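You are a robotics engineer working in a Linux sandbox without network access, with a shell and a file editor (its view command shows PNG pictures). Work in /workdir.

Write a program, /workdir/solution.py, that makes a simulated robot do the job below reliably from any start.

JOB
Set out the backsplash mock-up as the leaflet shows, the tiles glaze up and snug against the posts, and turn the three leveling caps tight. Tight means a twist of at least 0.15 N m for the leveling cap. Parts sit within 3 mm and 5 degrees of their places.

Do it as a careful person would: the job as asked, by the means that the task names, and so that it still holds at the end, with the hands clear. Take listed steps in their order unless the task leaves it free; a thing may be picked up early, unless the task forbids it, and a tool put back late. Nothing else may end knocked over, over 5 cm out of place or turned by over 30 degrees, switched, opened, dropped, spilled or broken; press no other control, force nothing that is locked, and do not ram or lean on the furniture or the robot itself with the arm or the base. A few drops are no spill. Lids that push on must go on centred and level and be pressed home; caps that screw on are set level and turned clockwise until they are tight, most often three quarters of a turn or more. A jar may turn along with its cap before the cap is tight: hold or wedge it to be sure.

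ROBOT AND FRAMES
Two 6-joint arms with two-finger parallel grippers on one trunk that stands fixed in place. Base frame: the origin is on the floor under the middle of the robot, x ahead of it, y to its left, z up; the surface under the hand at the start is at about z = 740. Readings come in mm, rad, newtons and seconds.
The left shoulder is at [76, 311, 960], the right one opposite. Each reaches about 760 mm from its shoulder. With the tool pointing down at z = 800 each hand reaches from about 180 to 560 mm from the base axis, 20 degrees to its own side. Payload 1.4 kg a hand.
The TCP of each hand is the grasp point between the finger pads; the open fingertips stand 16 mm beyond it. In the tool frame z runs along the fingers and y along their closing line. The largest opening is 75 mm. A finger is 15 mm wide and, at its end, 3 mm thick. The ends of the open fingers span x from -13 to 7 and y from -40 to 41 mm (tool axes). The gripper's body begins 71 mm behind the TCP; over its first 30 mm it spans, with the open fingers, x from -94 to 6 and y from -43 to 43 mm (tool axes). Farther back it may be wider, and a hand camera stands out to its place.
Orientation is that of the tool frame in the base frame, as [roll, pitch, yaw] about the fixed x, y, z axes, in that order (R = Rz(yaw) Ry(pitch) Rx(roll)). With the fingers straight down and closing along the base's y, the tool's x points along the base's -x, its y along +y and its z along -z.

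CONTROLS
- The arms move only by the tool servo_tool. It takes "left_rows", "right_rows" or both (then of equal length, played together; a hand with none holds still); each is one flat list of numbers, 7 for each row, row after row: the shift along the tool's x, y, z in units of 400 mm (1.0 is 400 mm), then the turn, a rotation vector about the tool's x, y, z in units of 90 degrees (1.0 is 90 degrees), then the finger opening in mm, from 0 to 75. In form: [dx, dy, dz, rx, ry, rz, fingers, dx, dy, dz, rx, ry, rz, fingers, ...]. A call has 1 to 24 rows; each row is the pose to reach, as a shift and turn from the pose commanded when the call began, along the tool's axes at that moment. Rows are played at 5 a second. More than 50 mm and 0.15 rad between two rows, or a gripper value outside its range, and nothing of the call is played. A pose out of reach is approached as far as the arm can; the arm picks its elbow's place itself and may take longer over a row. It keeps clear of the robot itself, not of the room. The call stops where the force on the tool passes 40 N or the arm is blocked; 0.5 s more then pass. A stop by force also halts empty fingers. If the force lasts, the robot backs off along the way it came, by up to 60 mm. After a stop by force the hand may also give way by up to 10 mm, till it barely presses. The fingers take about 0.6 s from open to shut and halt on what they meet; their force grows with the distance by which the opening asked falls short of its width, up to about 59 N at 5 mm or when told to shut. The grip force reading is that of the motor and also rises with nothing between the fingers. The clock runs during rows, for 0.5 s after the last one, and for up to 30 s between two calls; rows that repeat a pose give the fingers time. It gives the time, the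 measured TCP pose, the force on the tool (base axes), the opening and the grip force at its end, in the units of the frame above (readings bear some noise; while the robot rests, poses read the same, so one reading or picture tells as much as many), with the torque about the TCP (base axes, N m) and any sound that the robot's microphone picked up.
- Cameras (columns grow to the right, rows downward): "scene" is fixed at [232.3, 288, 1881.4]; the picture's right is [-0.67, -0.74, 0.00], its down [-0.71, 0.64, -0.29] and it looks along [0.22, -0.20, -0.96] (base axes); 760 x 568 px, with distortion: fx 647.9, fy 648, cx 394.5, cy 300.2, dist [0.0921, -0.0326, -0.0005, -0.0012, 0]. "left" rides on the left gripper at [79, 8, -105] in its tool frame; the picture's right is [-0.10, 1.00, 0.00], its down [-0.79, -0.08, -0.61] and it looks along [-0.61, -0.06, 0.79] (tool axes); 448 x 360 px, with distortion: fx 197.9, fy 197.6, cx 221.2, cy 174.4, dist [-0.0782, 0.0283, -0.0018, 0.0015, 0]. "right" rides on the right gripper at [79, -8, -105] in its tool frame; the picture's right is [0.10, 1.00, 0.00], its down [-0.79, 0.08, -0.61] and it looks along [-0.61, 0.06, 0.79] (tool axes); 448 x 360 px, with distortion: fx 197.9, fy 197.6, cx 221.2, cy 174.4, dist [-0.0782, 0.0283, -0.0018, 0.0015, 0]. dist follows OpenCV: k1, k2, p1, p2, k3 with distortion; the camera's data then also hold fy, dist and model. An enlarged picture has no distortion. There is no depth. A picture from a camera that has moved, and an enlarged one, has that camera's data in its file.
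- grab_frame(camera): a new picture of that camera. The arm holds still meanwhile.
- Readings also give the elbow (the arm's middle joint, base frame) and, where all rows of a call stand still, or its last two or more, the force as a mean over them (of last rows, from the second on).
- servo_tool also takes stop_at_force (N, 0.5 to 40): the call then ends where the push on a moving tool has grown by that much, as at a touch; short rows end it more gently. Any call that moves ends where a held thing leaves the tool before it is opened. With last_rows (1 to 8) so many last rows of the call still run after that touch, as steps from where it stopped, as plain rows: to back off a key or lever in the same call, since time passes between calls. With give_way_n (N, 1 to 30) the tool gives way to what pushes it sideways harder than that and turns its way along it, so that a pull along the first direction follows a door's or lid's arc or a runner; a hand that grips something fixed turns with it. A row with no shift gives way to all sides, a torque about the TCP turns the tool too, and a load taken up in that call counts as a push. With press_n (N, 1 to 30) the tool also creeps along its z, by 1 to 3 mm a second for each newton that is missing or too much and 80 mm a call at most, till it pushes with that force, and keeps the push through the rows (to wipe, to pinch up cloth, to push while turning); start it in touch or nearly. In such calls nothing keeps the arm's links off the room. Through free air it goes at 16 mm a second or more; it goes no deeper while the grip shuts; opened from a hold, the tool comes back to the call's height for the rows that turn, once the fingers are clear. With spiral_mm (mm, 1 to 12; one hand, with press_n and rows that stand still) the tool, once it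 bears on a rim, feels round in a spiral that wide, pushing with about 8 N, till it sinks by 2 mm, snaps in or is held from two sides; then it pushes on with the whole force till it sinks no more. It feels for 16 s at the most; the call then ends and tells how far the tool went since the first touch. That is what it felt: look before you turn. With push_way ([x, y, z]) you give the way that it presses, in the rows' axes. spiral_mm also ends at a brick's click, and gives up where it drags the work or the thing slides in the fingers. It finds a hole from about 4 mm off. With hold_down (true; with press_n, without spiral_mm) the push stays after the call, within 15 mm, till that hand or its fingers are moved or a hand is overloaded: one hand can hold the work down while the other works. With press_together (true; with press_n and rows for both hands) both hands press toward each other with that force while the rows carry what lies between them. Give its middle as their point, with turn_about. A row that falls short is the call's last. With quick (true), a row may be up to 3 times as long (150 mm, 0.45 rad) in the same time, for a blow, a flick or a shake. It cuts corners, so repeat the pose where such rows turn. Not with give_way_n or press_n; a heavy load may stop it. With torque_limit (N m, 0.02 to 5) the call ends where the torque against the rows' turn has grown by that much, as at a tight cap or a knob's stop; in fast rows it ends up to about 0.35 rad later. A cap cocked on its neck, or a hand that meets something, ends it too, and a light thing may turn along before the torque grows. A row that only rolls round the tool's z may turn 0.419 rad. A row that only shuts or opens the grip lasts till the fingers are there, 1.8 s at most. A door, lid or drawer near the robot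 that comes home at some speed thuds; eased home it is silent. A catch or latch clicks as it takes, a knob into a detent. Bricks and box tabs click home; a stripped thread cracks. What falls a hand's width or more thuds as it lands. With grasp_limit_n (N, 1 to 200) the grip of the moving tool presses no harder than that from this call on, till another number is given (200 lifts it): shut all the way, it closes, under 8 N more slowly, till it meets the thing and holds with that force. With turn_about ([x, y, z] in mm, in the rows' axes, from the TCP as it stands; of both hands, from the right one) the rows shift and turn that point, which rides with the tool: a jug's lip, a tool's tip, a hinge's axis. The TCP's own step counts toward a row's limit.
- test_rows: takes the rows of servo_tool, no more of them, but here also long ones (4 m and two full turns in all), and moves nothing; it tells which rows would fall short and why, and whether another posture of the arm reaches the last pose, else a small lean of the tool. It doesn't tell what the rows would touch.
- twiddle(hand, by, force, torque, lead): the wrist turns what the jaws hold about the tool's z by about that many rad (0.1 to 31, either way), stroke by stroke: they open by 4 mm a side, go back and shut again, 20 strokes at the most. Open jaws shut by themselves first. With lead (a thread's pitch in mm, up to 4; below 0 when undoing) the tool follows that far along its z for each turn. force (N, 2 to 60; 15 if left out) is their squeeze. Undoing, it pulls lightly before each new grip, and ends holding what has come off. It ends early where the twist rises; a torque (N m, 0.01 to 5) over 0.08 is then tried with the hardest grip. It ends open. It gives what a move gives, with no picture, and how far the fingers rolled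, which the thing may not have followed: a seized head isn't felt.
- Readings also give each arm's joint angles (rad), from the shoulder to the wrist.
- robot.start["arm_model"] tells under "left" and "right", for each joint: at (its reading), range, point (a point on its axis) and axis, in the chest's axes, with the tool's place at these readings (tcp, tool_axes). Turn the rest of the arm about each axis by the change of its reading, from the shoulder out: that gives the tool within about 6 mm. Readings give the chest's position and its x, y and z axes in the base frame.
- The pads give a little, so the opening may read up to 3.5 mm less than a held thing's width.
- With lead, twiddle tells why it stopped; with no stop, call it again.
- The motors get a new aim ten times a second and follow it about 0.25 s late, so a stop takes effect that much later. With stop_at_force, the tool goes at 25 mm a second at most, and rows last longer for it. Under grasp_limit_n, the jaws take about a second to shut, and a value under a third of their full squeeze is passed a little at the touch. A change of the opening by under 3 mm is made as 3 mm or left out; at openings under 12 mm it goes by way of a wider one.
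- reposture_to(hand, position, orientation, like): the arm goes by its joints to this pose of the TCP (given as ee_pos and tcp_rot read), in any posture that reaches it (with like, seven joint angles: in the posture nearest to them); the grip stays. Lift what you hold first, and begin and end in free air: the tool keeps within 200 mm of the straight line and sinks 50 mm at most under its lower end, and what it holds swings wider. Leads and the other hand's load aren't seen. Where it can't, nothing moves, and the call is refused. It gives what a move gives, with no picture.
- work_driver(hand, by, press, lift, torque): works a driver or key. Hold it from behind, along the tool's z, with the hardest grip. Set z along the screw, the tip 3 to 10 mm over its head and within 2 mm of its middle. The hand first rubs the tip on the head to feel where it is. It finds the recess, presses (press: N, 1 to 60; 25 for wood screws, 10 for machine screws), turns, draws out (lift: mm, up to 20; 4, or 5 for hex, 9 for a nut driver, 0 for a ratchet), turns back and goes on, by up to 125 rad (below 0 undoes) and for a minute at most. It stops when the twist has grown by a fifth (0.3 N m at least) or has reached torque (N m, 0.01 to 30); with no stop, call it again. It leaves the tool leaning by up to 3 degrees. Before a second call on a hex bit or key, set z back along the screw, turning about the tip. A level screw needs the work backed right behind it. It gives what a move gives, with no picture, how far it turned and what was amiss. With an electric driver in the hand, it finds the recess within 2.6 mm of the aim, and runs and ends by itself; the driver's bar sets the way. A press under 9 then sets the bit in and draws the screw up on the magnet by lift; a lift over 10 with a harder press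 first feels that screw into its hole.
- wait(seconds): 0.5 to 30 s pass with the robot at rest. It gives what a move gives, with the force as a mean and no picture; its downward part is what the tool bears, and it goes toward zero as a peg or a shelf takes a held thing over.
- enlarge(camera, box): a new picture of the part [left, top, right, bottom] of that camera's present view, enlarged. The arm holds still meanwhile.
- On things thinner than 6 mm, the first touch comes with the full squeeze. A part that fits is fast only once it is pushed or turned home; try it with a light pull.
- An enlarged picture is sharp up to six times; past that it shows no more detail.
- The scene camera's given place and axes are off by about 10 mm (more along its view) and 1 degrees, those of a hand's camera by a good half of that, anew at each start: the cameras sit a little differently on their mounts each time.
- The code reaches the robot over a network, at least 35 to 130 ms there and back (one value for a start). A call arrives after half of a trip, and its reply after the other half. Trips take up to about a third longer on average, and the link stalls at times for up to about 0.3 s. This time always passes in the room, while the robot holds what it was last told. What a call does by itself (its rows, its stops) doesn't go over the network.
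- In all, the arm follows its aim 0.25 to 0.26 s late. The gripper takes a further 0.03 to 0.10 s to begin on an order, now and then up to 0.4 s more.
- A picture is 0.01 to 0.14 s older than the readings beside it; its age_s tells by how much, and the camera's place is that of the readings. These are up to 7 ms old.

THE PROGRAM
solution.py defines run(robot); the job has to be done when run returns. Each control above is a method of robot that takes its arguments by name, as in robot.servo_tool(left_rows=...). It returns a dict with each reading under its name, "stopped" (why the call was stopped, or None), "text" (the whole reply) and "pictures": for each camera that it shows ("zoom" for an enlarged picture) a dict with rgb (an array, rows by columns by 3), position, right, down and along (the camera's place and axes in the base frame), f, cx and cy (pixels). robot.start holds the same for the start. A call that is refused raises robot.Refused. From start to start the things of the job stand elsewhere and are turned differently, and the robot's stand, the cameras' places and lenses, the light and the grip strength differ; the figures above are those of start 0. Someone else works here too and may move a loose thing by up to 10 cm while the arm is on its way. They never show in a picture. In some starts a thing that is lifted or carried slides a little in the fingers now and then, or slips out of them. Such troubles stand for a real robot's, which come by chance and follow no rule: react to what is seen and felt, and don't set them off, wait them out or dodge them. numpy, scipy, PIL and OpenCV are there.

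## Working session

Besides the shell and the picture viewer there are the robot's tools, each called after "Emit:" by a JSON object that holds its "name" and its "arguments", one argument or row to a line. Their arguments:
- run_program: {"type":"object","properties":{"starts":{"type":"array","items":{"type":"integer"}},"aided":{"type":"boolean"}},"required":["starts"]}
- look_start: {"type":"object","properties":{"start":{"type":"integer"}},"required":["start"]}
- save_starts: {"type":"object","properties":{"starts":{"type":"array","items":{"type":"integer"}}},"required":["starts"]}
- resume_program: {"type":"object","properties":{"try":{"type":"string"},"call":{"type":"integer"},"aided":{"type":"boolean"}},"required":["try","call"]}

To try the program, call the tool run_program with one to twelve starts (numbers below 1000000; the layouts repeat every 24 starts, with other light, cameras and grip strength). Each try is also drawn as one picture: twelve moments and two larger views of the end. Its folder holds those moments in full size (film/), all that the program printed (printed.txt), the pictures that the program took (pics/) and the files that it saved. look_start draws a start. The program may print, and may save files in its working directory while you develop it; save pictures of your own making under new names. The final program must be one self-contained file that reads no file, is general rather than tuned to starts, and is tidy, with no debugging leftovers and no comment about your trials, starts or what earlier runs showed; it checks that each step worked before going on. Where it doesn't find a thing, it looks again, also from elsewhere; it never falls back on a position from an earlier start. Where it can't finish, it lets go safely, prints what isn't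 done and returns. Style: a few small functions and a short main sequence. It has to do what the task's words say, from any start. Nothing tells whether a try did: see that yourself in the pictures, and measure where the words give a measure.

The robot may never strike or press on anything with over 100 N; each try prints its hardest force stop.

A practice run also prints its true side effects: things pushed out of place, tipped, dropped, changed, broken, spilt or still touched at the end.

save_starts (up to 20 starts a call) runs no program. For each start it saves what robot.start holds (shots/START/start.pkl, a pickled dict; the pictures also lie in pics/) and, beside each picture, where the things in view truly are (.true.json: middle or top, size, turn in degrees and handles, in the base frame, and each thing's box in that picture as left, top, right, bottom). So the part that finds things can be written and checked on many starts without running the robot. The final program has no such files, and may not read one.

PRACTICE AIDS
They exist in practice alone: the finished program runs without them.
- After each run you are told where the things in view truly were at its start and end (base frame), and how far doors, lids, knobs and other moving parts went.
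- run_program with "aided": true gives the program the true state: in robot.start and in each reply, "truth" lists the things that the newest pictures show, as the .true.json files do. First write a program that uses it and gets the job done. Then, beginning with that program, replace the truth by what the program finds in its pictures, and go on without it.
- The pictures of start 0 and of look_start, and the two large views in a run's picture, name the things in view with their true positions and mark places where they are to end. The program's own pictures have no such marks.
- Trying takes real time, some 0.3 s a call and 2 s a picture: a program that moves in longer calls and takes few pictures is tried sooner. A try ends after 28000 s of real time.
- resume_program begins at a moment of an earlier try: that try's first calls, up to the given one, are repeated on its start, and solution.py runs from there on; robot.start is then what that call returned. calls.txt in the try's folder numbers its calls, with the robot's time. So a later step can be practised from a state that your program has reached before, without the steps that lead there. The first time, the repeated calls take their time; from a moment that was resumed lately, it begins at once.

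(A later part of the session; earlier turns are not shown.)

```bash
cd /workdir/dev; ls; wc -l src/*; cat src/10_geo.py src/20_shapes.py src/30_arm.py
```

```text
build.py
cal009.pkl
cal_006_start0.pkl
cal_006_start25.pkl
dbg.py
e1.py
e2.py
e3.py
e4.py
e5.py
kin0.py
lib.py
log.py
m1.py
m10.py
m2.py
m3.py
m4.py
m5.py
m6.py
m7.py
m8.py
m9.py
mont.py
notes.py
ov.py
p1.py
p2.py
p3.py
p4.py
p5.py
p6.py
p7.py
p8.py
src
src_v17
t1.py
t10.py
t11.py
t12.py
t13.py
t14.py
t15.py
t16.py
t17.py
t18.py
t19.py
t2.py
t20.py
t21.py
t22.py
t23.py
t24.py
t25.py
t26.py
t3.py
t4.py
t5.py
t6.py
t7.py
t8.py
t9.py
traj.py
util.py
v0.py
   81 src/10_geo.py
  132 src/20_shapes.py
  184 src/30_arm.py
  190 src/40_vision.py
   72 src/42_map.py
   36 src/44_calib.py
  203 src/50_bench.py
  210 src/60_plan.py
  170 src/70_skills.py
   27 src/80_job.py
 1305 total
"""Sets out the backsplash mock-up: two rows of tiles, spacers, edge trim and three leveling caps.

Lengths are in mm, poses are 4x4 matrices.  The hand cameras find the parts by colour and measure
them by fitting their edges.  Every such fit also refines a model of each arm's errors, so that
moves can be planned in the true frame of the table.
"""
from collections import namedtuple

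import cv2
import numpy as np
from numpy.linalg import inv, norm
from scipy.ndimage import gaussian_filter1d, maximum_filter1d, minimum_filter
from scipy.spatial import ConvexHull
from scipy.spatial.transform import Rotation

DEG = np.pi / 180
X, Y, Z = 0, 1, 2
UP = np.array([0.0, 0.0, 1.0])


class Trouble(Exception):
    """A step did not work out."""


# ---------------------------------------------------------------- poses (all work on stacks)

def shift(x=0.0, y=0.0, z=0.0):
    place = np.stack(np.broadcast_arrays(x, y, z), -1)
    pose = np.tile(np.eye(4), place.shape[:-1] + (1, 1))
    pose[..., :3, 3] = place
    return pose


def turn(axis, angle):
    i, j = (axis + 1) % 3, (axis + 2) % 3
    pose = np.tile(np.eye(4), np.shape(angle) + (1, 1))
    pose[..., i, i] = pose[..., j, j] = np.cos(angle)
    pose[..., j, i], pose[..., i, j] = np.sin(angle), -np.sin(angle)
    return pose


def to_pose(step):
    """The pose of a shift and a rotation vector."""
    step = np.array(step, float)
    pose = shift(step[..., 0], step[..., 1], step[..., 2])
    pose[..., :3, :3] = Rotation.from_rotvec(step[..., 3:].reshape(-1, 3)).as_matrix().reshape(pose[..., :3, :3].shape)
    return pose


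def to_step(pose):
    spin = Rotation.from_matrix(pose[..., :3, :3].reshape(-1, 3, 3)).as_rotvec()
    return np.concatenate([pose[..., :3, 3], spin.reshape(pose.shape[:-2] + (3,))], -1)


def carry(pose, points):
    """Points given in the frame `pose`, in the outer frame."""
    return np.asarray(points, float) @ np.swapaxes(pose[..., :3, :3], -1, -2) + pose[..., None, :3, 3]


def yaw_of(pose):
    return np.arctan2(pose[..., 1, 0], pose[..., 0, 0])


def flat(pose, z):
    """The level pose at height z that is nearest to `pose`."""
    return shift(pose[..., 0, 3], pose[..., 1, 3], z) @ turn(Z, yaw_of(pose))


def straight(start, end):
    """Poses along the straight way from start to end."""
    step = to_step(inv(start) @ end)
    count = int(norm(step[:3]) / 10 + norm(step[3:]) / 0.1) + 2
    return start @ to_pose(np.arange(1, count + 1)[:, None] / count * step)


def grid(*axes):
    return [values.ravel() for values in np.meshgrid(*axes, indexing='ij')]


DOWN = turn(Y, np.pi)


# ---------------------------------------------------------------- shapes

class Solid:
    """A convex body with its faces and edges."""

    def __init__(self, corners):
        self.corners = np.array(corners, float)
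        hull = ConvexHull(self.corners)
        self.faces = np.unique(hull.equations.round(6), axis=0)
        edges = []
        for i, (triangle, neighbours) in enumerate(zip(hull.simplices, hull.neighbors)):
            for k, j in enumerate(neighbours):
                normals = hull.equations[[i, j], :3]
                if i < j and normals[0] @ normals[1] < 0.9999:
                    edges.append(np.vstack([self.corners[np.delete(triangle, k)], normals]))
        self.edges = np.array(edges)

    def depth(self, points):
        """How far inside the points lie; negative outside."""
        return -(points @ self.faces[:, :3].T + self.faces[:, 3]).max(-1)

    def hides(self, points, eye, margin):
        """Whether the solid, grown by the margin, is in the way from each point to the eye."""
        start = points @ self.faces[:, :3].T + self.faces[:, 3] - margin
        rate = (eye - points) @ self.faces[:, :3].T + 1e-9
        cross = -start / rate
        return np.where(rate < 0, cross, 0).max(1).clip(0) < np.where(rate > 0, cross, 1).min(1)


def box(x, y, z):
    return Solid(np.transpose(grid(x, y, z)))


def lathe(rings, x=0.0, y=0.0, sides=16):
    """A round body from (radius, height) pairs."""
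    angles = np.arange(sides) * 2 * np.pi / sides
    return Solid([(x + r * np.cos(a), y + r * np.sin(a), z) for r, z in rings for a in angles])


TABLE, BOARD_TOP, TILE_THICK = 740.0, 764.0, 10.0
POSTS, PINS, PIN_Y = (-104.0, 0.0, 104.0), (-165.0, 165.0), -60.0
POST_HEIGHT, PIN_HEIGHT = 34.0, 10.0

# The board's origin is the middle of its top; that of a part is the middle of its underside.
SHAPES = {
    'board': [box((-185, 185), (-80, 80), (-24, 0))]
    + [box((x - 11, x + 11), (-1.8, 1.8), (0, 9)) for x in POSTS]
    + [box((x - 1.8, x + 1.8), (1.8, 12), (0, 9)) for x in POSTS]
    + [lathe([(3.8, 12), (3.8, 32), (2.5, POST_HEIGHT)], x, sides=12) for x in POSTS]
    + [lathe([(3, 0), (3, 8.5), (1.8, PIN_HEIGHT)], x, PIN_Y, sides=12) for x in PINS],
    'teal tile': [box((-50, 50), (-25, 25), (0, TILE_THICK))],
    'cream tile': [box((-50, 50), (-25, 25), (0, TILE_THICK))],
    'half tile': [box((-24, 24), (-25, 25), (0, TILE_THICK))],
    'trim': [box((-174, 174), (-7, 7), (0, 11))],
    'spacer': [box((-8.7, 8.7), (-1.3, 1.3), (0, 8.3)), box((-9.8, 9.8), (-9.8, 9.8), (8.3, 10.5)),
               box((-8.2, 8.2), (-5.6, 5.6), (10.5, 24.6))],
    'cap': [lathe([(18.2, 0), (18.2, 2.8), (13.5, 11)], sides=24), lathe([(12.9, 11), (12.9, 32.5), (11.7, 35)], sides=24)],
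    'block': [box((-50, 50), (-23, 23), (0, 20)), box((-12, 12), (-45, 45), (0, 7))],
}
NARROWEST = {'teal tile': 40, 'cream tile': 40, 'half tile': 38, 'trim': 7, 'spacer': 6, 'cap': 16}
PRINTED_LINES = np.array([[(-172, 0, 0), (172, 0, 0)], [(-172, 52, 0), (172, 52, 0)],
                          [(-154, -46, 0), (-154, 66, 0)], [(154, -46, 0), (154, 66, 0)]], float)

# A finger's cross-sections: tool z, tool x of the back edge, thickness.  Its front edge is at x = 7.
FINGER = np.array([(16, -5, 2.5), (-11, -33, 7.0), (-40, -64, 16.0), (-58, -105, 23.0), (-70, -105, 23.0)])
FRONT, TIP = 7.0, 16.0
FINGER_EDGES = np.array([(x, y, z) for z, back, thick in np.linspace(FINGER[0], FINGER[1], 28)
                         for x in (back, FRONT) for y in (-thick, thick)])
HAND_BODY = [box((-96, 7), (-48, 48), (-92, -66)), box((-95, -15), (-30, 30), (-150, -92))]
CAMERA_BODY = box((70, 103), (-22, 22), (-138, -105))
HAND_CORNERS = np.vstack([solid.corners for solid in HAND_BODY + [CAMERA_BODY]])


def finger_solids(opening):
    return [Solid([(x, side * (opening / 2 + y), z) for z, back, thick in FINGER[i:i + 2]
                   for x in (back, FRONT) for y in (0, thick)])
            for side in (-1, 1) for i in range(len(FINGER) - 1)]


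def hand_points(opening):
    """Points on the outside of the hand, in the tool frame."""
    points = [solid.corners + 4 * np.sign(solid.corners - solid.corners.mean(0)) for solid in HAND_BODY + [CAMERA_BODY]]
    points += [(corners[:, None] + corners[None]).reshape(-1, 3) / 2 for corners in points]
    for z in (16, 12, 7, 1, -6, -14, -24, -34, -46, -58):
        back, thick = (np.interp(-z, -FINGER[:, 0], column) for column in FINGER[:, 1:].T)
        across = np.linspace(back, FRONT, int((FRONT - back) / (6 if z > -20 else 14)) + 2)
        sides = np.outer((-1, 1), opening / 2 + np.array([0, thick])).ravel()
        points.append(np.transpose(grid(across, sides, [z])))
    return np.unique(np.vstack(points), axis=0)


class Thing:
    """A thing on the table, where it was last seen."""

    def __init__(self, kind, pose, solids=None):
        self.kind, self.pose, self.solids = kind, pose, solids or SHAPES[kind]
        self.corners = np.vstack([solid.corners for solid in self.solids])
        self.slot, self.measured = None, False

    @property
    def place(self):
        return self.pose[:3, 3]

    @property
    def points(self):
        """Its corners, and more points along its length."""
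        shares = np.linspace(-1, 1, int(self.corners[:, 0].max() / 10) + 1)[1:-1]
        return np.vstack([self.corners] + [self.corners * (share, 1, 1) for share in shares])


class Relief:
    """The height of the table and of the things on it, millimetre by millimetre."""

    ORIGIN, SIZE = np.array([100, -800]), np.array([800, 1600])

    def __init__(self, things):
        heights = np.full(self.SIZE[::-1], TABLE, np.float32)
        for corners in sorted((carry(thing.pose, solid.corners) for thing in things for solid in thing.solids),
                              key=lambda corners: corners[:, 2].max()):
            hull = cv2.convexHull(np.int32((corners[:, :2] - self.ORIGIN).round()))
            cv2.fillConvexPoly(heights, hull, float(corners[:, 2].max()))
        self.grown = {0: heights}

    def clearance(self, points, margin):
        """How far each set of points lies above all that is within the margin of it, sideways."""
        if margin not in self.grown:
            shape = cv2.MORPH_ELLIPSE if margin < 12 else cv2.MORPH_RECT
            self.grown[margin] = cv2.dilate(self.grown[0], cv2.getStructuringElement(shape, (2 * margin + 1,) * 2))
        cells = np.clip(points[..., :2] - self.ORIGIN + 0.5, 0, self.SIZE - 1).astype(int)
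        return (points[..., 2] - self.grown[margin][cells[..., 1], cells[..., 0]]).min(-1)


# ---------------------------------------------------------------- the arms

LINKS = [shift(), shift(x=20), shift(z=264), shift(245, 0, 60), shift(x=74), shift()]
AXES = (Z, Y, Y, Y, Z, X)
FLANGE = shift(166.2, 0, -44) @ turn(Y, 90 * DEG)
LOWEST = np.array([-2.4, -0.5, -1.15, -1.49, -1.49, -2.01])
HIGHEST = np.array([2.4, 1.9, 1.35, 1.49, 1.49, 2.01])
STIFF_ELBOW = -0.7
FRICTION = np.array([0.27, 0.85, 0.58, 0.47, 0.48, 0.48]) * DEG
STIFFNESS = np.array([80, 80, 80, 10, 10, 10])
MASSES = [(1, 1.0, (0, 0, 132)), (2, 1.0, (122, 0, 30)), (3, 0.5, (74, 0, 0)), (5, 1.0, (56, 0, -4))]

# An arm's errors: joint offsets, sag per N m, backlash, the stand's pose and the camera's mount.
OFFSET, SAG, BACKLASH, STAND, MOUNT = (slice(i, i + 6) for i in range(0, 30, 6))
USUAL_ERRORS = np.concatenate([np.zeros(6), np.array([0, 0.05, 0.1, 0.5, 0.5, 0.3]) * DEG,
                               np.array([0.16, 0.03, 0, 0, 0.1, 0.055]) * DEG, np.zeros(12)])
ERROR_SPREAD = np.concatenate([np.array([2, 1, 1, 3, 2, 3]) * DEG, np.array([1e-3, 0.1, 0.15, 0.4, 0.4, 0.3]) * DEG,
                               np.array([0.06, 0.03, 0.03, 0.04, 0.06, 0.05]) * DEG,
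                               [3, 3, 3, DEG, DEG, 0.01 * DEG], [7, 7, 7, 0.7 * DEG, 0.7 * DEG, 0.7 * DEG]])


def link_poses(q):
    poses = [np.eye(4)]
    for i, (link, axis) in enumerate(zip(LINKS, AXES)):
        poses.append(poses[-1] @ link @ turn(axis, q[..., i]))
    return poses[1:]


def gravity_torques(q):
    links = link_poses(q)
    torques = np.zeros(q.shape)
    for link, mass, centre in MASSES:
        for i in range(link + 1):
            lever = carry(links[link], [centre])[..., 0, :] - links[i][..., :3, 3]
            torques[..., i] += (np.cross(lever, (0, 0, -9.81e-3 * mass)) * links[i][..., :3, AXES[i]]).sum(-1)
    return torques


def pushing_torques(q, force):
    """The joint torques with which the fingertips exert a force."""
    links = link_poses(q)
    tip = (links[-1] @ FLANGE @ shift(z=12))[..., :3, 3]
    return np.stack([(np.cross((tip - link[..., :3, 3]) / 1000, force) * link[..., :3, axis]).sum(-1)
                     for link, axis in zip(links, AXES)], -1)


def count_rows(path):
    """How many rows the steps between joint positions take at full pace."""
    poses = link_poses(path)[-1] @ FLANGE
    steps = to_step(inv(poses[:-1]) @ poses[1:])
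    return np.maximum(norm(steps[:, :3], axis=1) / 30, norm(steps[:, 3:], axis=1) / 0.095)


def joints_for(pose):
    """Inverse kinematics in the arm's own frame; a pose out of reach gives a straight elbow."""
    wrist = pose @ inv(FLANGE)
    swing = np.arctan2(wrist[..., 1, 3], wrist[..., 0, 3])
    wrist = turn(Z, -swing) @ wrist
    pitch = np.arctan2(-wrist[..., 2, 0], wrist[..., 0, 0])
    out, up = wrist[..., 0, 3] - 20 - 74 * np.cos(pitch), wrist[..., 2, 3] + 74 * np.sin(pitch)
    upper, fore = 264, np.hypot(245, 60)
    bend = np.arccos(np.clip((out ** 2 + up ** 2 - upper ** 2 - fore ** 2) / (2 * upper * fore), -1, 1))
    shoulder = np.arctan2(out, up) - np.arctan2(fore * np.sin(bend), upper + fore * np.cos(bend))
    elbow = bend - np.arctan2(245, 60)
    return np.stack([swing, shoulder, elbow, pitch - shoulder - elbow, np.arcsin(wrist[..., 1, 0].clip(-1, 1)),
                     np.arctan2(-wrist[..., 1, 2], wrist[..., 1, 1])], -1)


def slack(q):
    """How far the joints are from their limits."""
    return np.minimum(q - LOWEST, HIGHEST - q).min(-1)


def body_gap(tools):
    """How far the hand stays from the robot's own stand."""
    points = carry(tools, HAND_CORNERS)
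    return np.max([points[..., 0] - 175, np.abs(points[..., 1]) - 540, points[..., 2] - 1020], 0).min(-1)


class Arm:
    """One arm: its readings, the model of its errors, and its moves."""

    def __init__(self, robot, side):
        self.robot, self.side = robot, side
        self.outward = 1 if side == 'left' else -1
        self.base = shift(60, 300 * self.outward, 960)
        self.lens = turn(Z, 5.6 * DEG * self.outward) @ shift(79.6, 0, -105) @ turn(Z, 90 * DEG) @ turn(X, -37.75 * DEG)
        self.parked = np.array([0.9 * self.outward, -0.2, 0.23, 1.3, 0, 0])
        self.errors = USUAL_ERRORS.copy()
        self.sense = np.zeros(6)
        self.opening = 75.0
        self.held = self.grasp = None
        self.read(robot.start)
        self.aim = self.q

    def read(self, reply):
        pose = shift(*reply[self.side + '_ee_pos'])
        pose[:3, :3] = Rotation.from_euler('xyz', reply[self.side + '_tcp_rot']).as_matrix()
        self.q = joints_for(inv(self.base) @ pose)
        self.width = reply[self.side + '_width']
        self.reply = reply

    def true_pose(self, q, sense=0.0, errors=None):
        """Where the tool really is when the joints read q and last moved in the given sense."""
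        errors = self.errors if errors is None else errors
        bent = q + errors[..., OFFSET] + errors[..., SAG] * gravity_torques(q) - errors[..., BACKLASH] * sense
        return self.base @ to_pose(errors[..., STAND]) @ link_poses(bent)[-1] @ FLANGE

    @property
    def pose(self):
        return self.true_pose(self.q, self.sense)

    @property
    def is_parked(self):
        return np.abs(self.q - self.parked).max() < 0.1

    @property
    def camera(self):
        """The camera's true pose in the tool frame."""
        return self.lens @ to_pose(self.errors[MOUNT])

    def joints(self, pose):
        """The readings, backlash aside, at which the tool is truly at `pose`."""
        bent = joints_for(inv(self.base @ to_pose(self.errors[STAND])) @ pose)
        return bent - self.errors[OFFSET] - self.errors[SAG] * gravity_torques(bent)

    def play(self, aims, opening=None, **options):
        """Sends joint aims as rows; tells whether they were played to the end."""
        self.opening = self.opening if opening is None else opening
        aims = np.clip(aims, LOWEST - 0.03, HIGHEST + 0.03)
        for first in range(0, len(aims), 24):
            poses = link_poses(np.vstack([self.aim, aims[first:first + 24]]))[-1] @ FLANGE
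            steps = to_step(inv(poses[0]) @ poses[1:]) / np.repeat([400, np.pi / 2], 3)
            rows = np.column_stack([steps, np.full(len(steps), self.opening)])
            self.read(self.robot.servo_tool(**{self.side + '_rows': rows.ravel().tolist()}, **options))
            done = not self.reply['stopped'] and 'out of reach' not in self.reply['text']
            self.aim = aims[first:first + 24][-1] if done else self.q
            self.check_hold()
            if not done:
                return False
        return True

    def check_hold(self):
        thing = self.held
        if thing and (self.width < NARROWEST[thing.kind] or 'left the tool' in str(self.reply['stopped'])):
            thing.pose, thing.slot, thing.measured, self.held = flat(self.pose @ self.grasp, TABLE), None, False, None
            raise Trouble('the %s is not in the fingers' % thing.kind)

    def follow(self, path, opening=None, pace=1.0, force=(0, 0, 0), relax=True, **options):
        """Moves through joint positions, leading each joint by its friction, its backlash and the force to exert."""
        backlash = self.errors[BACKLASH]
        path = np.vstack([self.q - backlash * self.sense, path])
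        rows = count_rows(path) / pace * (1 + 8 * np.maximum(STIFF_ELBOW - path[1:, 2], 0) * min(pace, 1))
        time = np.append(0, np.cumsum(rows + 1e-9))
        ticks = np.linspace(0, time[-1], int(time[-1]) + 2)
        path = np.column_stack([np.interp(ticks, time, joint) for joint in path.T])
        aims, heading = [], 0
        for step, q in zip(np.diff(path, axis=0) / (0.08 * DEG), path[1:]):
            self.sense, heading = np.clip(self.sense + step, -1, 1), np.clip(heading + step, -1, 1)
            aims.append(q + backlash * self.sense + FRICTION * heading + pushing_torques(q, force) / STIFFNESS)
        run_up = np.linspace(self.aim, aims[0], int(count_rows(np.array([self.aim, aims[0]]))[0] / max(pace * 1.3, 0.45)) + 2)
        aims = [*run_up[1:-1], *aims, aims[-1], aims[-1]] + [aims[-1] - FRICTION * heading] * relax
        done = self.play(np.array(aims), opening, **options)
        if path[:, 2].min() < STIFF_ELBOW - 0.15:
            self.read(self.robot.wait(seconds=1.2))
        return done

    def glide(self, *poses, pace=0.3, **options):
        """Moves the tool along straight lines through the poses."""
        starts = (self.pose,) + poses
        return self.follow(np.vstack([self.joints(straight(*ends)) for ends in zip(starts, poses)]), pace=pace, **options)

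    def settle_at(self, pose, within=1.0, frame=np.eye(4), tries=6):
        """Glides to a pose in free air, and again until the readings agree along each axis of the frame."""
        for _ in range(tries):
            self.glide(pose)
            self.aim = self.aim + np.clip(0.3 * (self.q - self.aim), -0.1 * DEG, 0.1 * DEG)
            if np.all(np.abs((self.pose - pose)[:3, 3] @ frame[:3, :3]) < within):
                break

    def grip(self, opening, **options):
        self.play(self.aim[None], opening, **options)
```

```bash
cd /workdir/dev; cat src/40_vision.py src/42_map.py
```

```text
# ---------------------------------------------------------------- pictures and edge fitting

PICTURE = np.array([448, 360])


class View:
    """A picture from a hand camera, enlarged round a point if one is given."""

    def __init__(self, arm, point=None, zoom=1.0):
        self.arm, self.q, self.sense, self.width = arm, arm.q, arm.sense, arm.width
        half = PICTURE / zoom / 2
        middle = half
        if point is not None:
            x, y, z = carry(inv(self.pose), [point])[0]
            camera = arm.robot.start['pictures'][arm.side]
            middle = np.array([camera['cx'], camera['cy']]) + camera['f'] * np.array([x, y]) / max(z, 1)
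        middle = np.clip(middle, half, PICTURE - half)
        crop = np.append(middle - half, middle + half).round().astype(int).tolist()
        picture = arm.robot.enlarge(camera=arm.side, box=crop)['pictures']['zoom']
        self.rgb = picture['rgb'].astype(np.float32)
        self.f, self.centre = picture['f'], np.array([picture['cx'], picture['cy']])

    @property
    def tool(self):
        return self.arm.true_pose(self.q, self.sense)

    @property
    def pose(self):
        return self.tool @ self.arm.camera

    def pixels(self, points):
        """Where points given in the camera's frame show."""
        return self.centre + self.f * points[..., :2] / np.maximum(points[..., 2:], 1)

    def shows(self, points, others=(), margin=2.0, hidden_by=1.0):
        """Which points given in the camera's frame are in the picture with nothing in front."""
        pixels = self.pixels(points)
        seen = np.all((pixels > 3) & (pixels < PICTURE - 4), 1) & (points[:, 2] > 20)
        starts = points * (1 - 4 / norm(points, axis=1, keepdims=True))
        screens = [(self.arm.camera, finger_solids(self.width) + HAND_BODY, margin)]
        screens += [(inv(thing.pose) @ self.pose, thing.solids, hidden_by) for thing in others]
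        for camera, solids, grown in screens:
            for solid in solids:
                seen[seen] = ~solid.hides(carry(camera, starts[seen]), camera[:3, 3], grown)
        return seen


def sample_lines(ends, spacing):
    """Points along lines, the direction at each, and the number of its line."""
    way = ends[:, 1] - ends[:, 0]
    counts = np.ceil(norm(way, axis=1) / spacing).astype(int)
    line = np.repeat(np.arange(len(ends)), counts)
    share = np.concatenate([(np.arange(count) + 0.5) / count for count in counts])
    return ends[line, 0] + share[:, None] * way[line], way[line] / norm(way[line], axis=1, keepdims=True), line


def outline(solids, eye, spacing):
    """Points on the silhouette of solids, with directions that have the inside on their left."""
    found = []
    for solid in solids:
        facing = ((eye - solid.edges[:, :1]) * solid.edges[:, 2:]).sum(2) > 0
        rim = solid.edges[facing[:, 0] != facing[:, 1]]
        points, ways, _ = sample_lines(rim[:, :2], spacing)
        ways *= np.sign((np.cross(ways, points - eye) * (solid.corners.mean(0) - points)).sum(1))[:, None]
        free = np.ones(len(points), bool)
        for other in solids:
            if other is not solid:
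                free &= ~other.hides(2 * points - eye, eye, 0.2)
        found.append(np.hstack([points, ways])[free])
    return np.hsplit(np.vstack(found), 2)


def trace_edges(view, image, points, ways, radius, thin):
    """Looks across each expected edge, or thin dark line, for the real one."""
    pixels = view.pixels(points)
    along = view.pixels(points + 0.2 * ways) - pixels
    along /= norm(along, axis=1, keepdims=True) + 1e-9
    inward = np.column_stack([along[:, 1], -along[:, 0]])
    step = max(0.25, radius / 16)
    offsets = np.arange(-radius - 12 * step, radius + 12.5 * step, step)
    profile = 0
    for aside in (-1.5, 0, 1.5):
        spots = ((pixels + aside * along)[:, None] + offsets[:, None] * inward[:, None]).astype(np.float32)
        profile = profile + cv2.remap(image, spots, None, cv2.INTER_CUBIC, borderMode=cv2.BORDER_REPLICATE) / 3
    response = np.where(thin[:, None], 40 * gaussian_filter1d(profile, 3.5, order=2), 10 * gaussian_filter1d(profile, 3.5, order=1))
    peak = (response * np.exp(-0.5 * (offsets / radius) ** 2))[:, 12:-12].argmax(1) + 12
    rows = np.arange(len(peak))
    for _ in range(3):
        peak += np.sign(response[rows, peak + 1] - response[rows, peak - 1]).astype(int) * (
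            np.maximum(response[rows, peak + 1], response[rows, peak - 1]) > response[rows, peak])
    before, strength, after = (response[rows, peak + k] for k in (-1, 0, 1))
    bend = np.minimum(before - 2 * strength + after, -1e-9)
    found = offsets[peak] + step * np.clip((before - after) / (2 * bend), -1, 1)
    return pixels + found[:, None] * inward, inward, strength


def pixel_rates(view, points, normals, pivot):
    """How fast points move along image normals when they shift and turn with `pivot`."""
    pull = np.column_stack([normals, -(normals * points[:, :2]).sum(1) / points[:, 2]]) * view.f / points[:, 2:]
    return np.hstack([pull @ pivot[:3, :3], np.cross(points - pivot[:3, 3], pull) @ pivot[:3, :3]])


FOCUS = shift(z=130)


class Fit:
    """The pose in which a shape's outline matches a picture best.

    `spread` tells how far the guess may be off, as shifts and turns in the frame `pivot`.
    """

    def __init__(self, view, kind, guess, spread, pivot=None, others=(), search=6.0):
        self.view = view
        power, tint, solids = LOOKS[kind]
        image = (((view.rgb + 10) / 120) ** power - 1) @ np.float32(tint) / power
        camera = view.pose
        pivot = inv(camera) @ (flat(guess, guess[2, 3]) if pivot is None else pivot)
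        lever = inv(pivot) @ inv(camera) @ guess
        step, self.seen, self.score = np.zeros(6), pivot @ lever, 0.0
        scale = view.f / max(abs(self.seen[2, 3] if kind != 'board' else norm(inv(self.seen)[2, 3]) * 1.2), 60)
        finest = max(1.5, 0.7 * scale)
        radii = [r for r in search * scale * 0.6 ** np.arange(8) if r > finest] + [finest, finest]
        for radius in radii:
            points, ways = outline(solids, inv(self.seen)[:3, 3], max(0.7, 3.5 / scale))
            thin = np.zeros(len(points), bool)
            if kind == 'board' and radius < 7 * scale:
                marks = sample_lines(PRINTED_LINES, 3.5 / scale)
                points, ways = np.vstack([points, marks[0]]), np.vstack([ways, marks[1]])
                thin = np.append(thin, np.ones(len(marks[0]), bool))
            keep = view.shows(carry(self.seen, points), others, 2.0 + 0.3 * radius / scale, 3.0 if kind == 'board' else 0.3)
            if keep.sum() < 12:
                return
            points, ways, thin = points[keep], ways[keep], thin[keep]
            goals, normals, strength = trace_edges(view, image, carry(self.seen, points), ways @ self.seen[:3, :3].T, radius, thin)
            trust = np.clip(strength / np.where(thin, 0.04, 0.12), 0, 1) ** 2 * np.where(thin | (kind != 'board'), 1, 0.3)
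            for k in range(6):
                placed = carry(self.seen, points)
                miss = ((goals - view.pixels(placed)) * normals).sum(1)
                sigma = max(0.3 * finest, 0.5 * radius * 0.75 ** k)
                weight = trust / (1 + (miss / sigma) ** 2 / 2) ** 2 / sigma ** 2 / 4
                rates = pixel_rates(view, placed, normals, pivot @ shift(*step[:3]))
                stiffness = np.diag(1 / np.square(spread))
                step += np.linalg.solve(rates.T * weight @ rates + stiffness, rates.T @ (weight * miss) - stiffness @ step)
                self.seen = pivot @ to_pose(step) @ lever
        rates = pixel_rates(view, placed, normals, FOCUS)
        self.information = rates.T * weight @ rates
        self.hits = (np.abs(miss) < finest) & (strength > np.where(thin, 0.015, 0.05))
        side = np.round(np.arctan2(ways[:, 1], ways[:, 0]) / (90 * DEG)) % 4 + 4 * thin
        merit = self.hits * (1 - 0.3 * np.abs(miss) / finest)
        self.score = float(np.mean([merit[side == k].mean() for k in range(8) if (side == k).sum() > 4] or 0))
        self.points, self.goals, self.miss, self.strength, self.thin = points, goals, miss, strength, thin

    @property
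    def pose(self):
        return self.view.pose @ self.seen


def best_fit(view, kind, guesses, *args, enough=0.88, **options):
    """Tries the guesses in turn until one gives a clear match."""
    fits = []
    for guess in guesses:
        fits.append(Fit(view, kind, guess, *args, **options))
        if fits[-1].score > enough:
            break
    return max(fits, key=lambda fit: fit.score)


def around(pose, pitch, rings):
    """Guesses on a level grid round a pose, the nearest first."""
    x, y = grid(*[pitch * np.arange(-rings, rings + 1)] * 2)
    order = np.argsort(np.hypot(x, y))
    return shift(x[order], y[order]) @ pose


def face(x, y, z):
    return box((-x, x), (-y, y), (z - 0.05, z))


# How each thing stands out: a power and a mix of red, green and blue that is high inside, and its outline.
LOOKS = {
    'board': (2.0, (0, 0.25, 0.5), [face(184.7, 79.7, 0)]),
    'teal tile': (1.5, (-0.7, 0.7, 0.7), [face(49.8, 24.8, 9.9)]),
    'cream tile': (3.0, (0.25, 0.25, 0), [face(49.8, 24.8, 9.9)]),
    'half tile': (3.0, (0.25, 0.25, 0), [face(23.8, 24.8, 9.9)]),
    'trim': (3.0, (0, 0.25, 0.25), [face(173.9, 6.87, 11)]),
    'spacer': (1.0, (0, 1, -1), SHAPES['spacer']),
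    'cap': (1.0, (1, -1, 0), SHAPES['cap']),
}


# ---------------------------------------------------------------- a map of the table

CELL = 2.0
MAP = np.stack(np.meshgrid(np.arange(150, 850, CELL), np.arange(-780, 780, CELL), TABLE + 11, indexing='ij'), -1)[:, :, 0]
TABLE_COLOUR = np.array([0.24, 0.21, 4.38])


def colours(view):
    """Redness, yellowness and brightness against the brown of the table, and where the hand leaves them in view."""
    red, green, blue = np.log(view.rgb + 8).transpose(2, 0, 1)
    image = np.dstack([red - green, green - blue, green])
    brown = np.all(np.abs(image - TABLE_COLOUR) < (0.1, 0.11, 0.55), 2)
    image -= np.median(image[brown], 0) if brown.mean() > 0.05 else TABLE_COLOUR
    rows, columns = grid(np.arange(1.5, PICTURE[1], 4), np.arange(1.5, PICTURE[0], 4))
    rays = np.column_stack([(np.column_stack([columns, rows]) - view.centre) / view.f, np.ones(len(rows))])
    free = cv2.resize(np.uint8(view.shows(400 * rays, margin=6)).reshape(PICTURE[::-1] // 4), red.shape[::-1])
    return np.dstack([image * free[..., None], free]).astype(np.float32)


def mosaic(views):
    """The colours of the table top from above, blended so that near and steep views count most."""
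    total = np.zeros(MAP.shape[:2] + (4,))
    for view in views:
        camera = view.pose
        points = carry(inv(camera), MAP)
        steepness = (camera[2, 3] - TABLE) / norm(points, axis=2)
        weight = steepness ** 8 * (points[..., 2] > 30) * (steepness > 0.4)
        total += weight[..., None] * cv2.remap(colours(view), view.pixels(points).astype(np.float32), None, cv2.INTER_LINEAR)
    return total[..., :3] / np.where(total[..., 3:] > 0, total[..., 3:], np.nan)


def patches(mask, finest):
    """The outlines, in the table's frame, of the patches of a mask that are at least so many cells wide."""
    mask = cv2.morphologyEx(np.uint8(mask), cv2.MORPH_OPEN, np.ones((finest, finest)))
    contours = cv2.findContours(mask, cv2.RETR_EXTERNAL, cv2.CHAIN_APPROX_NONE)[0]
    return [np.float32(MAP[contour[:, 0, 1], contour[:, 0, 0], :2]) for contour in contours]


def prism(outline, low, high):
    corners = cv2.approxPolyDP(cv2.convexHull(outline), 5, True)[:, 0]
    return Solid([(x, y, z) for x, y in corners for z in (low, high)])


def read_map(views):
    """The table top, and the things on it whose colour and size show in the views."""
    red, yellow, bright = mosaic(views).transpose(2, 0, 1)
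    brown = (np.abs(red) < 0.11) & (np.abs(yellow) < 0.16) & (bright < 0.4)
    pale = (red + yellow < -0.22) & (red > -0.3)
    top = prism(max(patches(brown, 15), key=cv2.contourArea), 0, 2000)
    things = [Thing('leaflet', np.eye(4), [prism(patch, TABLE, TABLE + 300)])
              for patch in patches((red + yellow < -0.2) | (red + yellow > 0.25), 11)
              if patch[:, 0].max() > 800 and patch[:, 0].min() > 600 and np.ptp(patch[:, 1]) > 150]
    for kind, mask, lengths, widths in (
            ('board', pale & (bright > 0.2), (310, 430), (125, 210)),
            ('teal tile', (red < -0.3) & (yellow < -0.1), (82, 125), (38, 72)),
            ('cream tile', pale & (bright > 0.66), (84, 116), (38, 64)),
            ('half tile', pale & (bright > 0.66), (39, 62), (37, 60)),
            ('trim', (red + yellow < -0.25) & (bright > 0.66), (310, 375), (6, 28)),
            ('spacer', (yellow - red > 0.3) & (yellow > 0.1) & (bright > 0.2), (14, 50), (11, 36)),
            ('cap', (red > 0.12) & (red + yellow > 0.25), (28, 85), (24, 55)),
            ('block', (yellow - red > 0.08) & (red > -0.16) & (yellow < 0.22) & (bright > 0.35), (60, 120), (28, 70))):
        mask = cv2.morphologyEx(np.uint8(mask), cv2.MORPH_CLOSE, np.ones((5, 5) if kind == 'block' else (1, 1)))
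        for patch in patches(mask, 21 if kind == 'board' else 3):
            middle, size, angle = cv2.minAreaRect(patch)
            pose = shift(*middle, BOARD_TOP if kind == 'board' else TABLE) @ turn(Z, (angle + 90 * (size[1] > size[0])) * DEG)
            sized = lengths[0] < max(size) + CELL < lengths[1] and widths[0] < min(size) + CELL < widths[1]
            if (sized and cv2.contourArea(patch) > 0.55 * size[0] * size[1] and top.depth(pose[:3, 3]) > 10
                    and all(thing.solids[0].depth(pose[:3, 3] + (0, 0, 9)) < 0 for thing in things if thing.kind == 'leaflet')):
                things.append(Thing(kind, pose))
    return top, things
```

```bash
cd /workdir/dev; cat src/44_calib.py src/50_bench.py
```

```text
# ---------------------------------------------------------------- calibration

def misfits(arm, fits, board, changes):
    """The weighted misfit of an arm's sightings of the board, for each change of its errors and of the board's place."""
    q, sense, seen, information = (np.array(column) for column in zip(*[
        (fit.view.q, fit.view.sense, fit.seen, fit.information) for fit in fits]))
    doubt = inv(information + 1e-4 * np.eye(6)) + np.diag(np.square([0.4, 0.4, 0.4, 0.003, 0.003, 0.003]))
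    errors = arm.errors + changes[:, None, :-3]
    boards = board @ shift(changes[:, -3], changes[:, -2]) @ turn(Z, changes[:, -1])
    cameras = arm.true_pose(q, sense, errors) @ arm.lens @ to_pose(errors[..., MOUNT])
    off = to_step(inv(cameras @ FOCUS) @ boards[:, None] @ inv(seen) @ FOCUS)
    return np.einsum('nji,pnj->npi', np.linalg.cholesky(inv(doubt)), off)


def calibrate(arms, fits, board):
    """Improves the errors of both arms and the pose of the board so that all sightings agree."""
    count = len(USUAL_ERRORS)
    changes = np.vstack([np.zeros(count + 3), 1e-5 * np.eye(count + 3)])
    stiffness = np.concatenate([ERROR_SPREAD, ERROR_SPREAD, np.full(3, 100)]) ** -2.0
    for _ in range(3):
        normal = np.diag(stiffness)
        push = stiffness * np.concatenate([USUAL_ERRORS - arm.errors for arm in arms] + [np.zeros(3)])
        for number, arm in enumerate(arms):
            own = [fit for fit in fits if fit.view.arm is arm]
            free = np.append(np.arange(count) + number * count, 2 * count + np.arange(3))
            for miss, *changed in misfits(arm, own, board.pose, changes) if own else []:
                rates = (np.array(changed) - miss) / 1e-5
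                weight = 1 / (1 + miss @ miss / 25)
                normal[np.ix_(free, free)] += weight * rates @ rates.T
                push[free] -= weight * rates @ miss
        change = np.linalg.solve(normal, push)
        for number, arm in enumerate(arms):
            arm.errors = arm.errors + change[number * count:(number + 1) * count]
        board.pose = board.pose @ shift(*change[-3:-1]) @ turn(Z, change[-1])


# ---------------------------------------------------------------- the bench

SWEET_RAY = np.array([0, -0.34, 0.94])
GOOD = 0.78
VIEWPOINTS = [(0, 0), (10, 50), (10, -50)]

# Views of the board for the calibration: lean, roll, spin, distance, and a shift along the board.
CALIBRATION_VIEWS = [(5, 0, 0, 260, 0), (35, 0, 0, 230, 50), (-10, 0, 0, 190, -50), (30, 0, 60, 220, 0),
                     (0, 0, 95, 190, 50), (10, -25, 80, 200, -50), (15, -25, 0, 210, 0), (15, 25, 0, 210, 50),
                     (10, 25, -80, 200, -50), (0, 0, -95, 190, 0), (30, 0, -60, 220, 50)]


def outer_points(arm):
    """Points of the hand and of what it holds, in the tool frame."""
    return np.vstack([hand_points(arm.opening)] + ([carry(arm.grasp, arm.held.points)] if arm.held else []))


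class Bench:
    """The arms and what is known of the table."""

    def __init__(self, robot):
        self.arms = [Arm(robot, 'left'), Arm(robot, 'right')]
        self.top, self.board, self.things, self.surveys = None, None, [], 0

    def all_but(self, *things):
        return [thing for thing in self.things if thing not in things]

    def handy_arm(self, point):
        """The arm nearest to a point; the one that is out already is preferred."""
        return min(self.arms, key=lambda arm: norm(point[:2] - arm.base[:2, 3]) + 90 * arm.is_parked)

    def on_board(self, thing):
        return np.all(np.abs(carry(inv(self.board.pose), [thing.place])[0, :2]) < (185, 80))

    def headroom(self, points):
        """How far each set of points lies above the height at which it can pass over everything."""
        floor = np.full(points.shape[:-1], TABLE + (48 if self.board else 85))
        if self.board:
            over = np.all(np.abs(carry(inv(self.board.pose), points)[..., :2]) < (225, 120), -1)
            floor[over] = BOARD_TOP + (58 if any(thing.slot for thing in self.things if thing.kind == 'cap') else 48)
        return (points[..., 2] - floor).min(-1)

    def route(self, arm, q, spare):
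        """Joint positions that rise clear of everything, swing over and come down at q."""
        points = outer_points(arm)
        poses = arm.true_pose(np.linspace(arm.q, q, 24))
        placed = carry(poses, points)
        limit = min([thing.corners[:, 0].min() - 25 for thing in self.things if thing.kind == 'leaflet'], default=700)
        over = shift(-np.maximum(placed[..., 0].max(1) - max(limit, placed[[0, -1], :, 0].max()), 0)) @ poses
        rise = maximum_filter1d(np.maximum(spare - self.headroom(carry(over, points)), 0), 5)
        over = shift(z=rise) @ over
        over = shift(maximum_filter1d(np.maximum(-body_gap(over), 0), 3)) @ over
        path = arm.joints(np.vstack([straight(poses[0], over[0]), over, straight(over[-1], poses[-1])]))
        return np.clip(path, LOWEST, HIGHEST)

    def travel(self, arm, q, opening=None):
        """Takes an arm to the joint position q, with the other one out of its way."""
        for other in self.arms:
            if other is not arm and not other.is_parked and q is not arm.parked:
                self.travel(other, other.parked)
        if not any(arm.follow(self.route(arm, q, spare), opening, pace) for spare, pace in ((0, 1), (15, 0.6), (40, 0.4))):
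            raise Trouble('the %s arm was stopped on its way' % arm.side)

    def face(self, arm, point, lean=0, roll=0, spin=0, distance=200):
        """Brings the camera to look at a point, leaning out farther if it must; tells whether it could."""
        away = np.asarray(point) - arm.base[:3, 3]
        tools = (turn(Z, np.arctan2(away[1], away[0])) @ turn(Y, -np.arange(lean, 62, 4) * DEG)
                 @ turn(X, roll * DEG) @ turn(Z, spin * DEG) @ DOWN)
        tools[:, :3, 3] = point - carry(tools @ arm.camera, [SWEET_RAY * distance])[:, 0]
        q, placed = arm.joints(tools), carry(tools, outer_points(arm))
        fine = (slack(q) > 0) & (q[:, 2] > STIFF_ELBOW) & (self.headroom(placed) > -8) & (body_gap(tools) > 8)
        fine &= Relief(self.all_but(arm.held)).clearance(placed, 20) > 0
        if fine.any():
            self.travel(arm, q[fine.argmax()], None if arm.held else 75)
        return fine.any()

    def survey(self, sideways=1):
        """Pictures of the whole table."""
        views = []
        for arm in self.arms:
            for azimuth in np.array([42, 21, 0, -21, -42]) * DEG * arm.outward:
                point = carry(flat(arm.base, TABLE) @ turn(Z, azimuth), [(440, 0, 0)])[0]
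                if self.face(arm, point, 0, 15 * arm.outward * sideways, -90 * arm.outward * sideways, 330):
                    views.append(View(arm))
        return views

    def take_stock(self):
        """Finds the board, calibrates the arms on it, and finds the parts."""
        views = []
        for sideways in (1, -1, 0):
            views += self.survey(sideways)
            self.top, self.things = read_map(views)
            self.board = next((thing for thing in self.things if thing.kind == 'board'), None)
            if self.board:
                break
        else:
            raise Trouble('the board was not found')
        fits = []
        for arm in self.arms[::-1]:
            for lean, roll, spin, distance, aside in CALIBRATION_VIEWS:
                along = np.clip(carry(inv(self.board.pose), [arm.base[:3, 3]])[0, 0], -60, 60) + aside
                if self.face(arm, carry(self.board.pose, [(along, 0, 0)])[0], lean, roll, spin, distance):
                    views.append(View(arm))
                    fit = self.find_board(views[-1], either_way=not fits)
                    if fit.score > GOOD:
                        self.board.pose = self.board.pose if fits else flat(fit.pose, BOARD_TOP)
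                        fits.append(fit)
                        calibrate(self.arms, fits, self.board)
            if sum(fit.view.arm is arm for fit in fits) < 4:
                raise Trouble('the %s camera could not measure the board' % arm.side)
        self.top, things = read_map(views)
        self.things = [self.board] + [thing for thing in things if thing.kind != 'board']

    def look_again(self):
        """Surveys the table anew, from another side, and adds the parts that are not accounted for."""
        self.surveys += 1
        for found in read_map(self.survey((1, -1, 0)[self.surveys % 3]))[1]:
            on_board = self.on_board(found)
            if found.kind in GRIPS and all(norm((found.place - thing.place)[:2]) > (40 if on_board else 20)
                                           for thing in self.things if thing.kind == found.kind):
                found.pose[2, 3] = BOARD_TOP if on_board else TABLE
                self.things.append(found)

    def examine(self, thing):
        """Measures a thing that lies about, from several sides if need be; forgets it if it is not there."""
        arm = self.handy_arm(thing.place)
        for lean, spin in VIEWPOINTS:
            if self.face(arm, thing.place, lean, 0, spin, 250 if thing.kind == 'trim' else 190) and self.measure(arm, thing, afresh=True):
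                return True
        self.things.remove(thing)
        return False

    def loose(self, kind):
        """The measured parts of a kind that are not yet in place; only those on the board if some lie there."""
        for _ in range(4):
            things = [thing for thing in self.things if thing.kind == kind and not thing.slot]
            things = [thing for thing in things if self.on_board(thing)] or things
            if all([thing.measured or self.examine(thing) for thing in things]) and things:
                return things
            self.look_again()
        things = [thing for thing in self.things if thing.kind == kind and thing.measured and not thing.slot]
        if not things:
            raise Trouble('no %s was found' % kind)
        return things

    def find_board(self, view, either_way=False):
        return max((best_fit(view, 'board', around(self.board.pose @ turn(Z, angle), 20, 2), [20, 20, 15, 0.06, 0.06, 0.06],
                             pivot=view.tool, search=15) for angle in (0, np.pi)[:1 + either_way]), key=lambda fit: fit.score)

    def measure_board(self, view, spread=2.0):
        """Updates the board, and with it all that lies on it, from a picture; tells whether that worked."""
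        screens = [thing for thing in self.things if thing.slot or thing is view.arm.held]
        for scale in (1, 4):
            fit = Fit(view, 'board', self.board.pose, scale * spread * np.array([1, 1, 1, 0.003, 0.003, 0.004]),
                      pivot=flat(view.tool, BOARD_TOP), others=screens, search=4 * scale)
            if fit.score > GOOD:
                for thing in screens:
                    if thing.slot:
                        thing.pose = fit.pose @ inv(self.board.pose) @ thing.pose
                self.board.pose = fit.pose
                return True
        return False

    def close_up(self, arm, thing):
        middle = carry(thing.pose, [thing.corners.mean(0)])[0]
        distance = norm(middle - (arm.pose @ arm.camera)[:3, 3])
        return View(arm, middle, np.clip(0.85 * distance / (norm(np.ptp(thing.corners, axis=0)) / 2 + 22), 1, 4))

    def measure(self, arm, thing, afresh=False):
        """Updates a thing that lies about from a close picture; tells whether it was there."""
        view = self.close_up(arm, thing)
        guesses = resting_poses(thing) if afresh else [thing.pose]
        spread = [8, 8, 2.0, 0.015, 0.015, 0.25 if afresh else 0.1]
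        fit = best_fit(view, thing.kind, guesses, spread, others=self.all_but(thing), search=10 if afresh else 7, enough=2)
        if fit.score > GOOD:
            thing.pose, thing.measured = fit.pose, True
        return fit.score > GOOD

    def measure_held(self, arm, view=None):
        """Updates how the held thing sits in the fingers; tells whether it showed there."""
        arm.held.pose = arm.pose @ arm.grasp
        view = view or self.close_up(arm, arm.held)
        for scale in (1, 3):
            fit = Fit(view, arm.held.kind, arm.held.pose, scale * np.array([2, 1, 1.5, 0.01, 0.03, 0.01]),
                      pivot=view.tool @ shift(z=10), search=4 * scale)
            if fit.score > GOOD:
                arm.held.pose, arm.grasp = fit.pose, arm.camera @ fit.seen
                return True
        return False


ON_ITS_SIDE = shift(0, 0, 9.0) @ turn(X, 106 * DEG) @ shift(z=-12.5)


def resting_poses(thing):
    """The ways in which a thing may lie that look alike on the map."""
    level = flat(thing.pose, thing.place[2])
    if thing.kind == 'spacer':
        level = flat(thing.pose @ shift(z=12.5), TABLE)
        return [*(level @ turn(Z, np.arange(6) * 30 * DEG)), *(level @ turn(Z, np.arange(12) * 30 * DEG) @ ON_ITS_SIDE)]
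    return level @ turn(Z, np.array([0, 90] if thing.kind == 'half tile' else [0]) * DEG)
```

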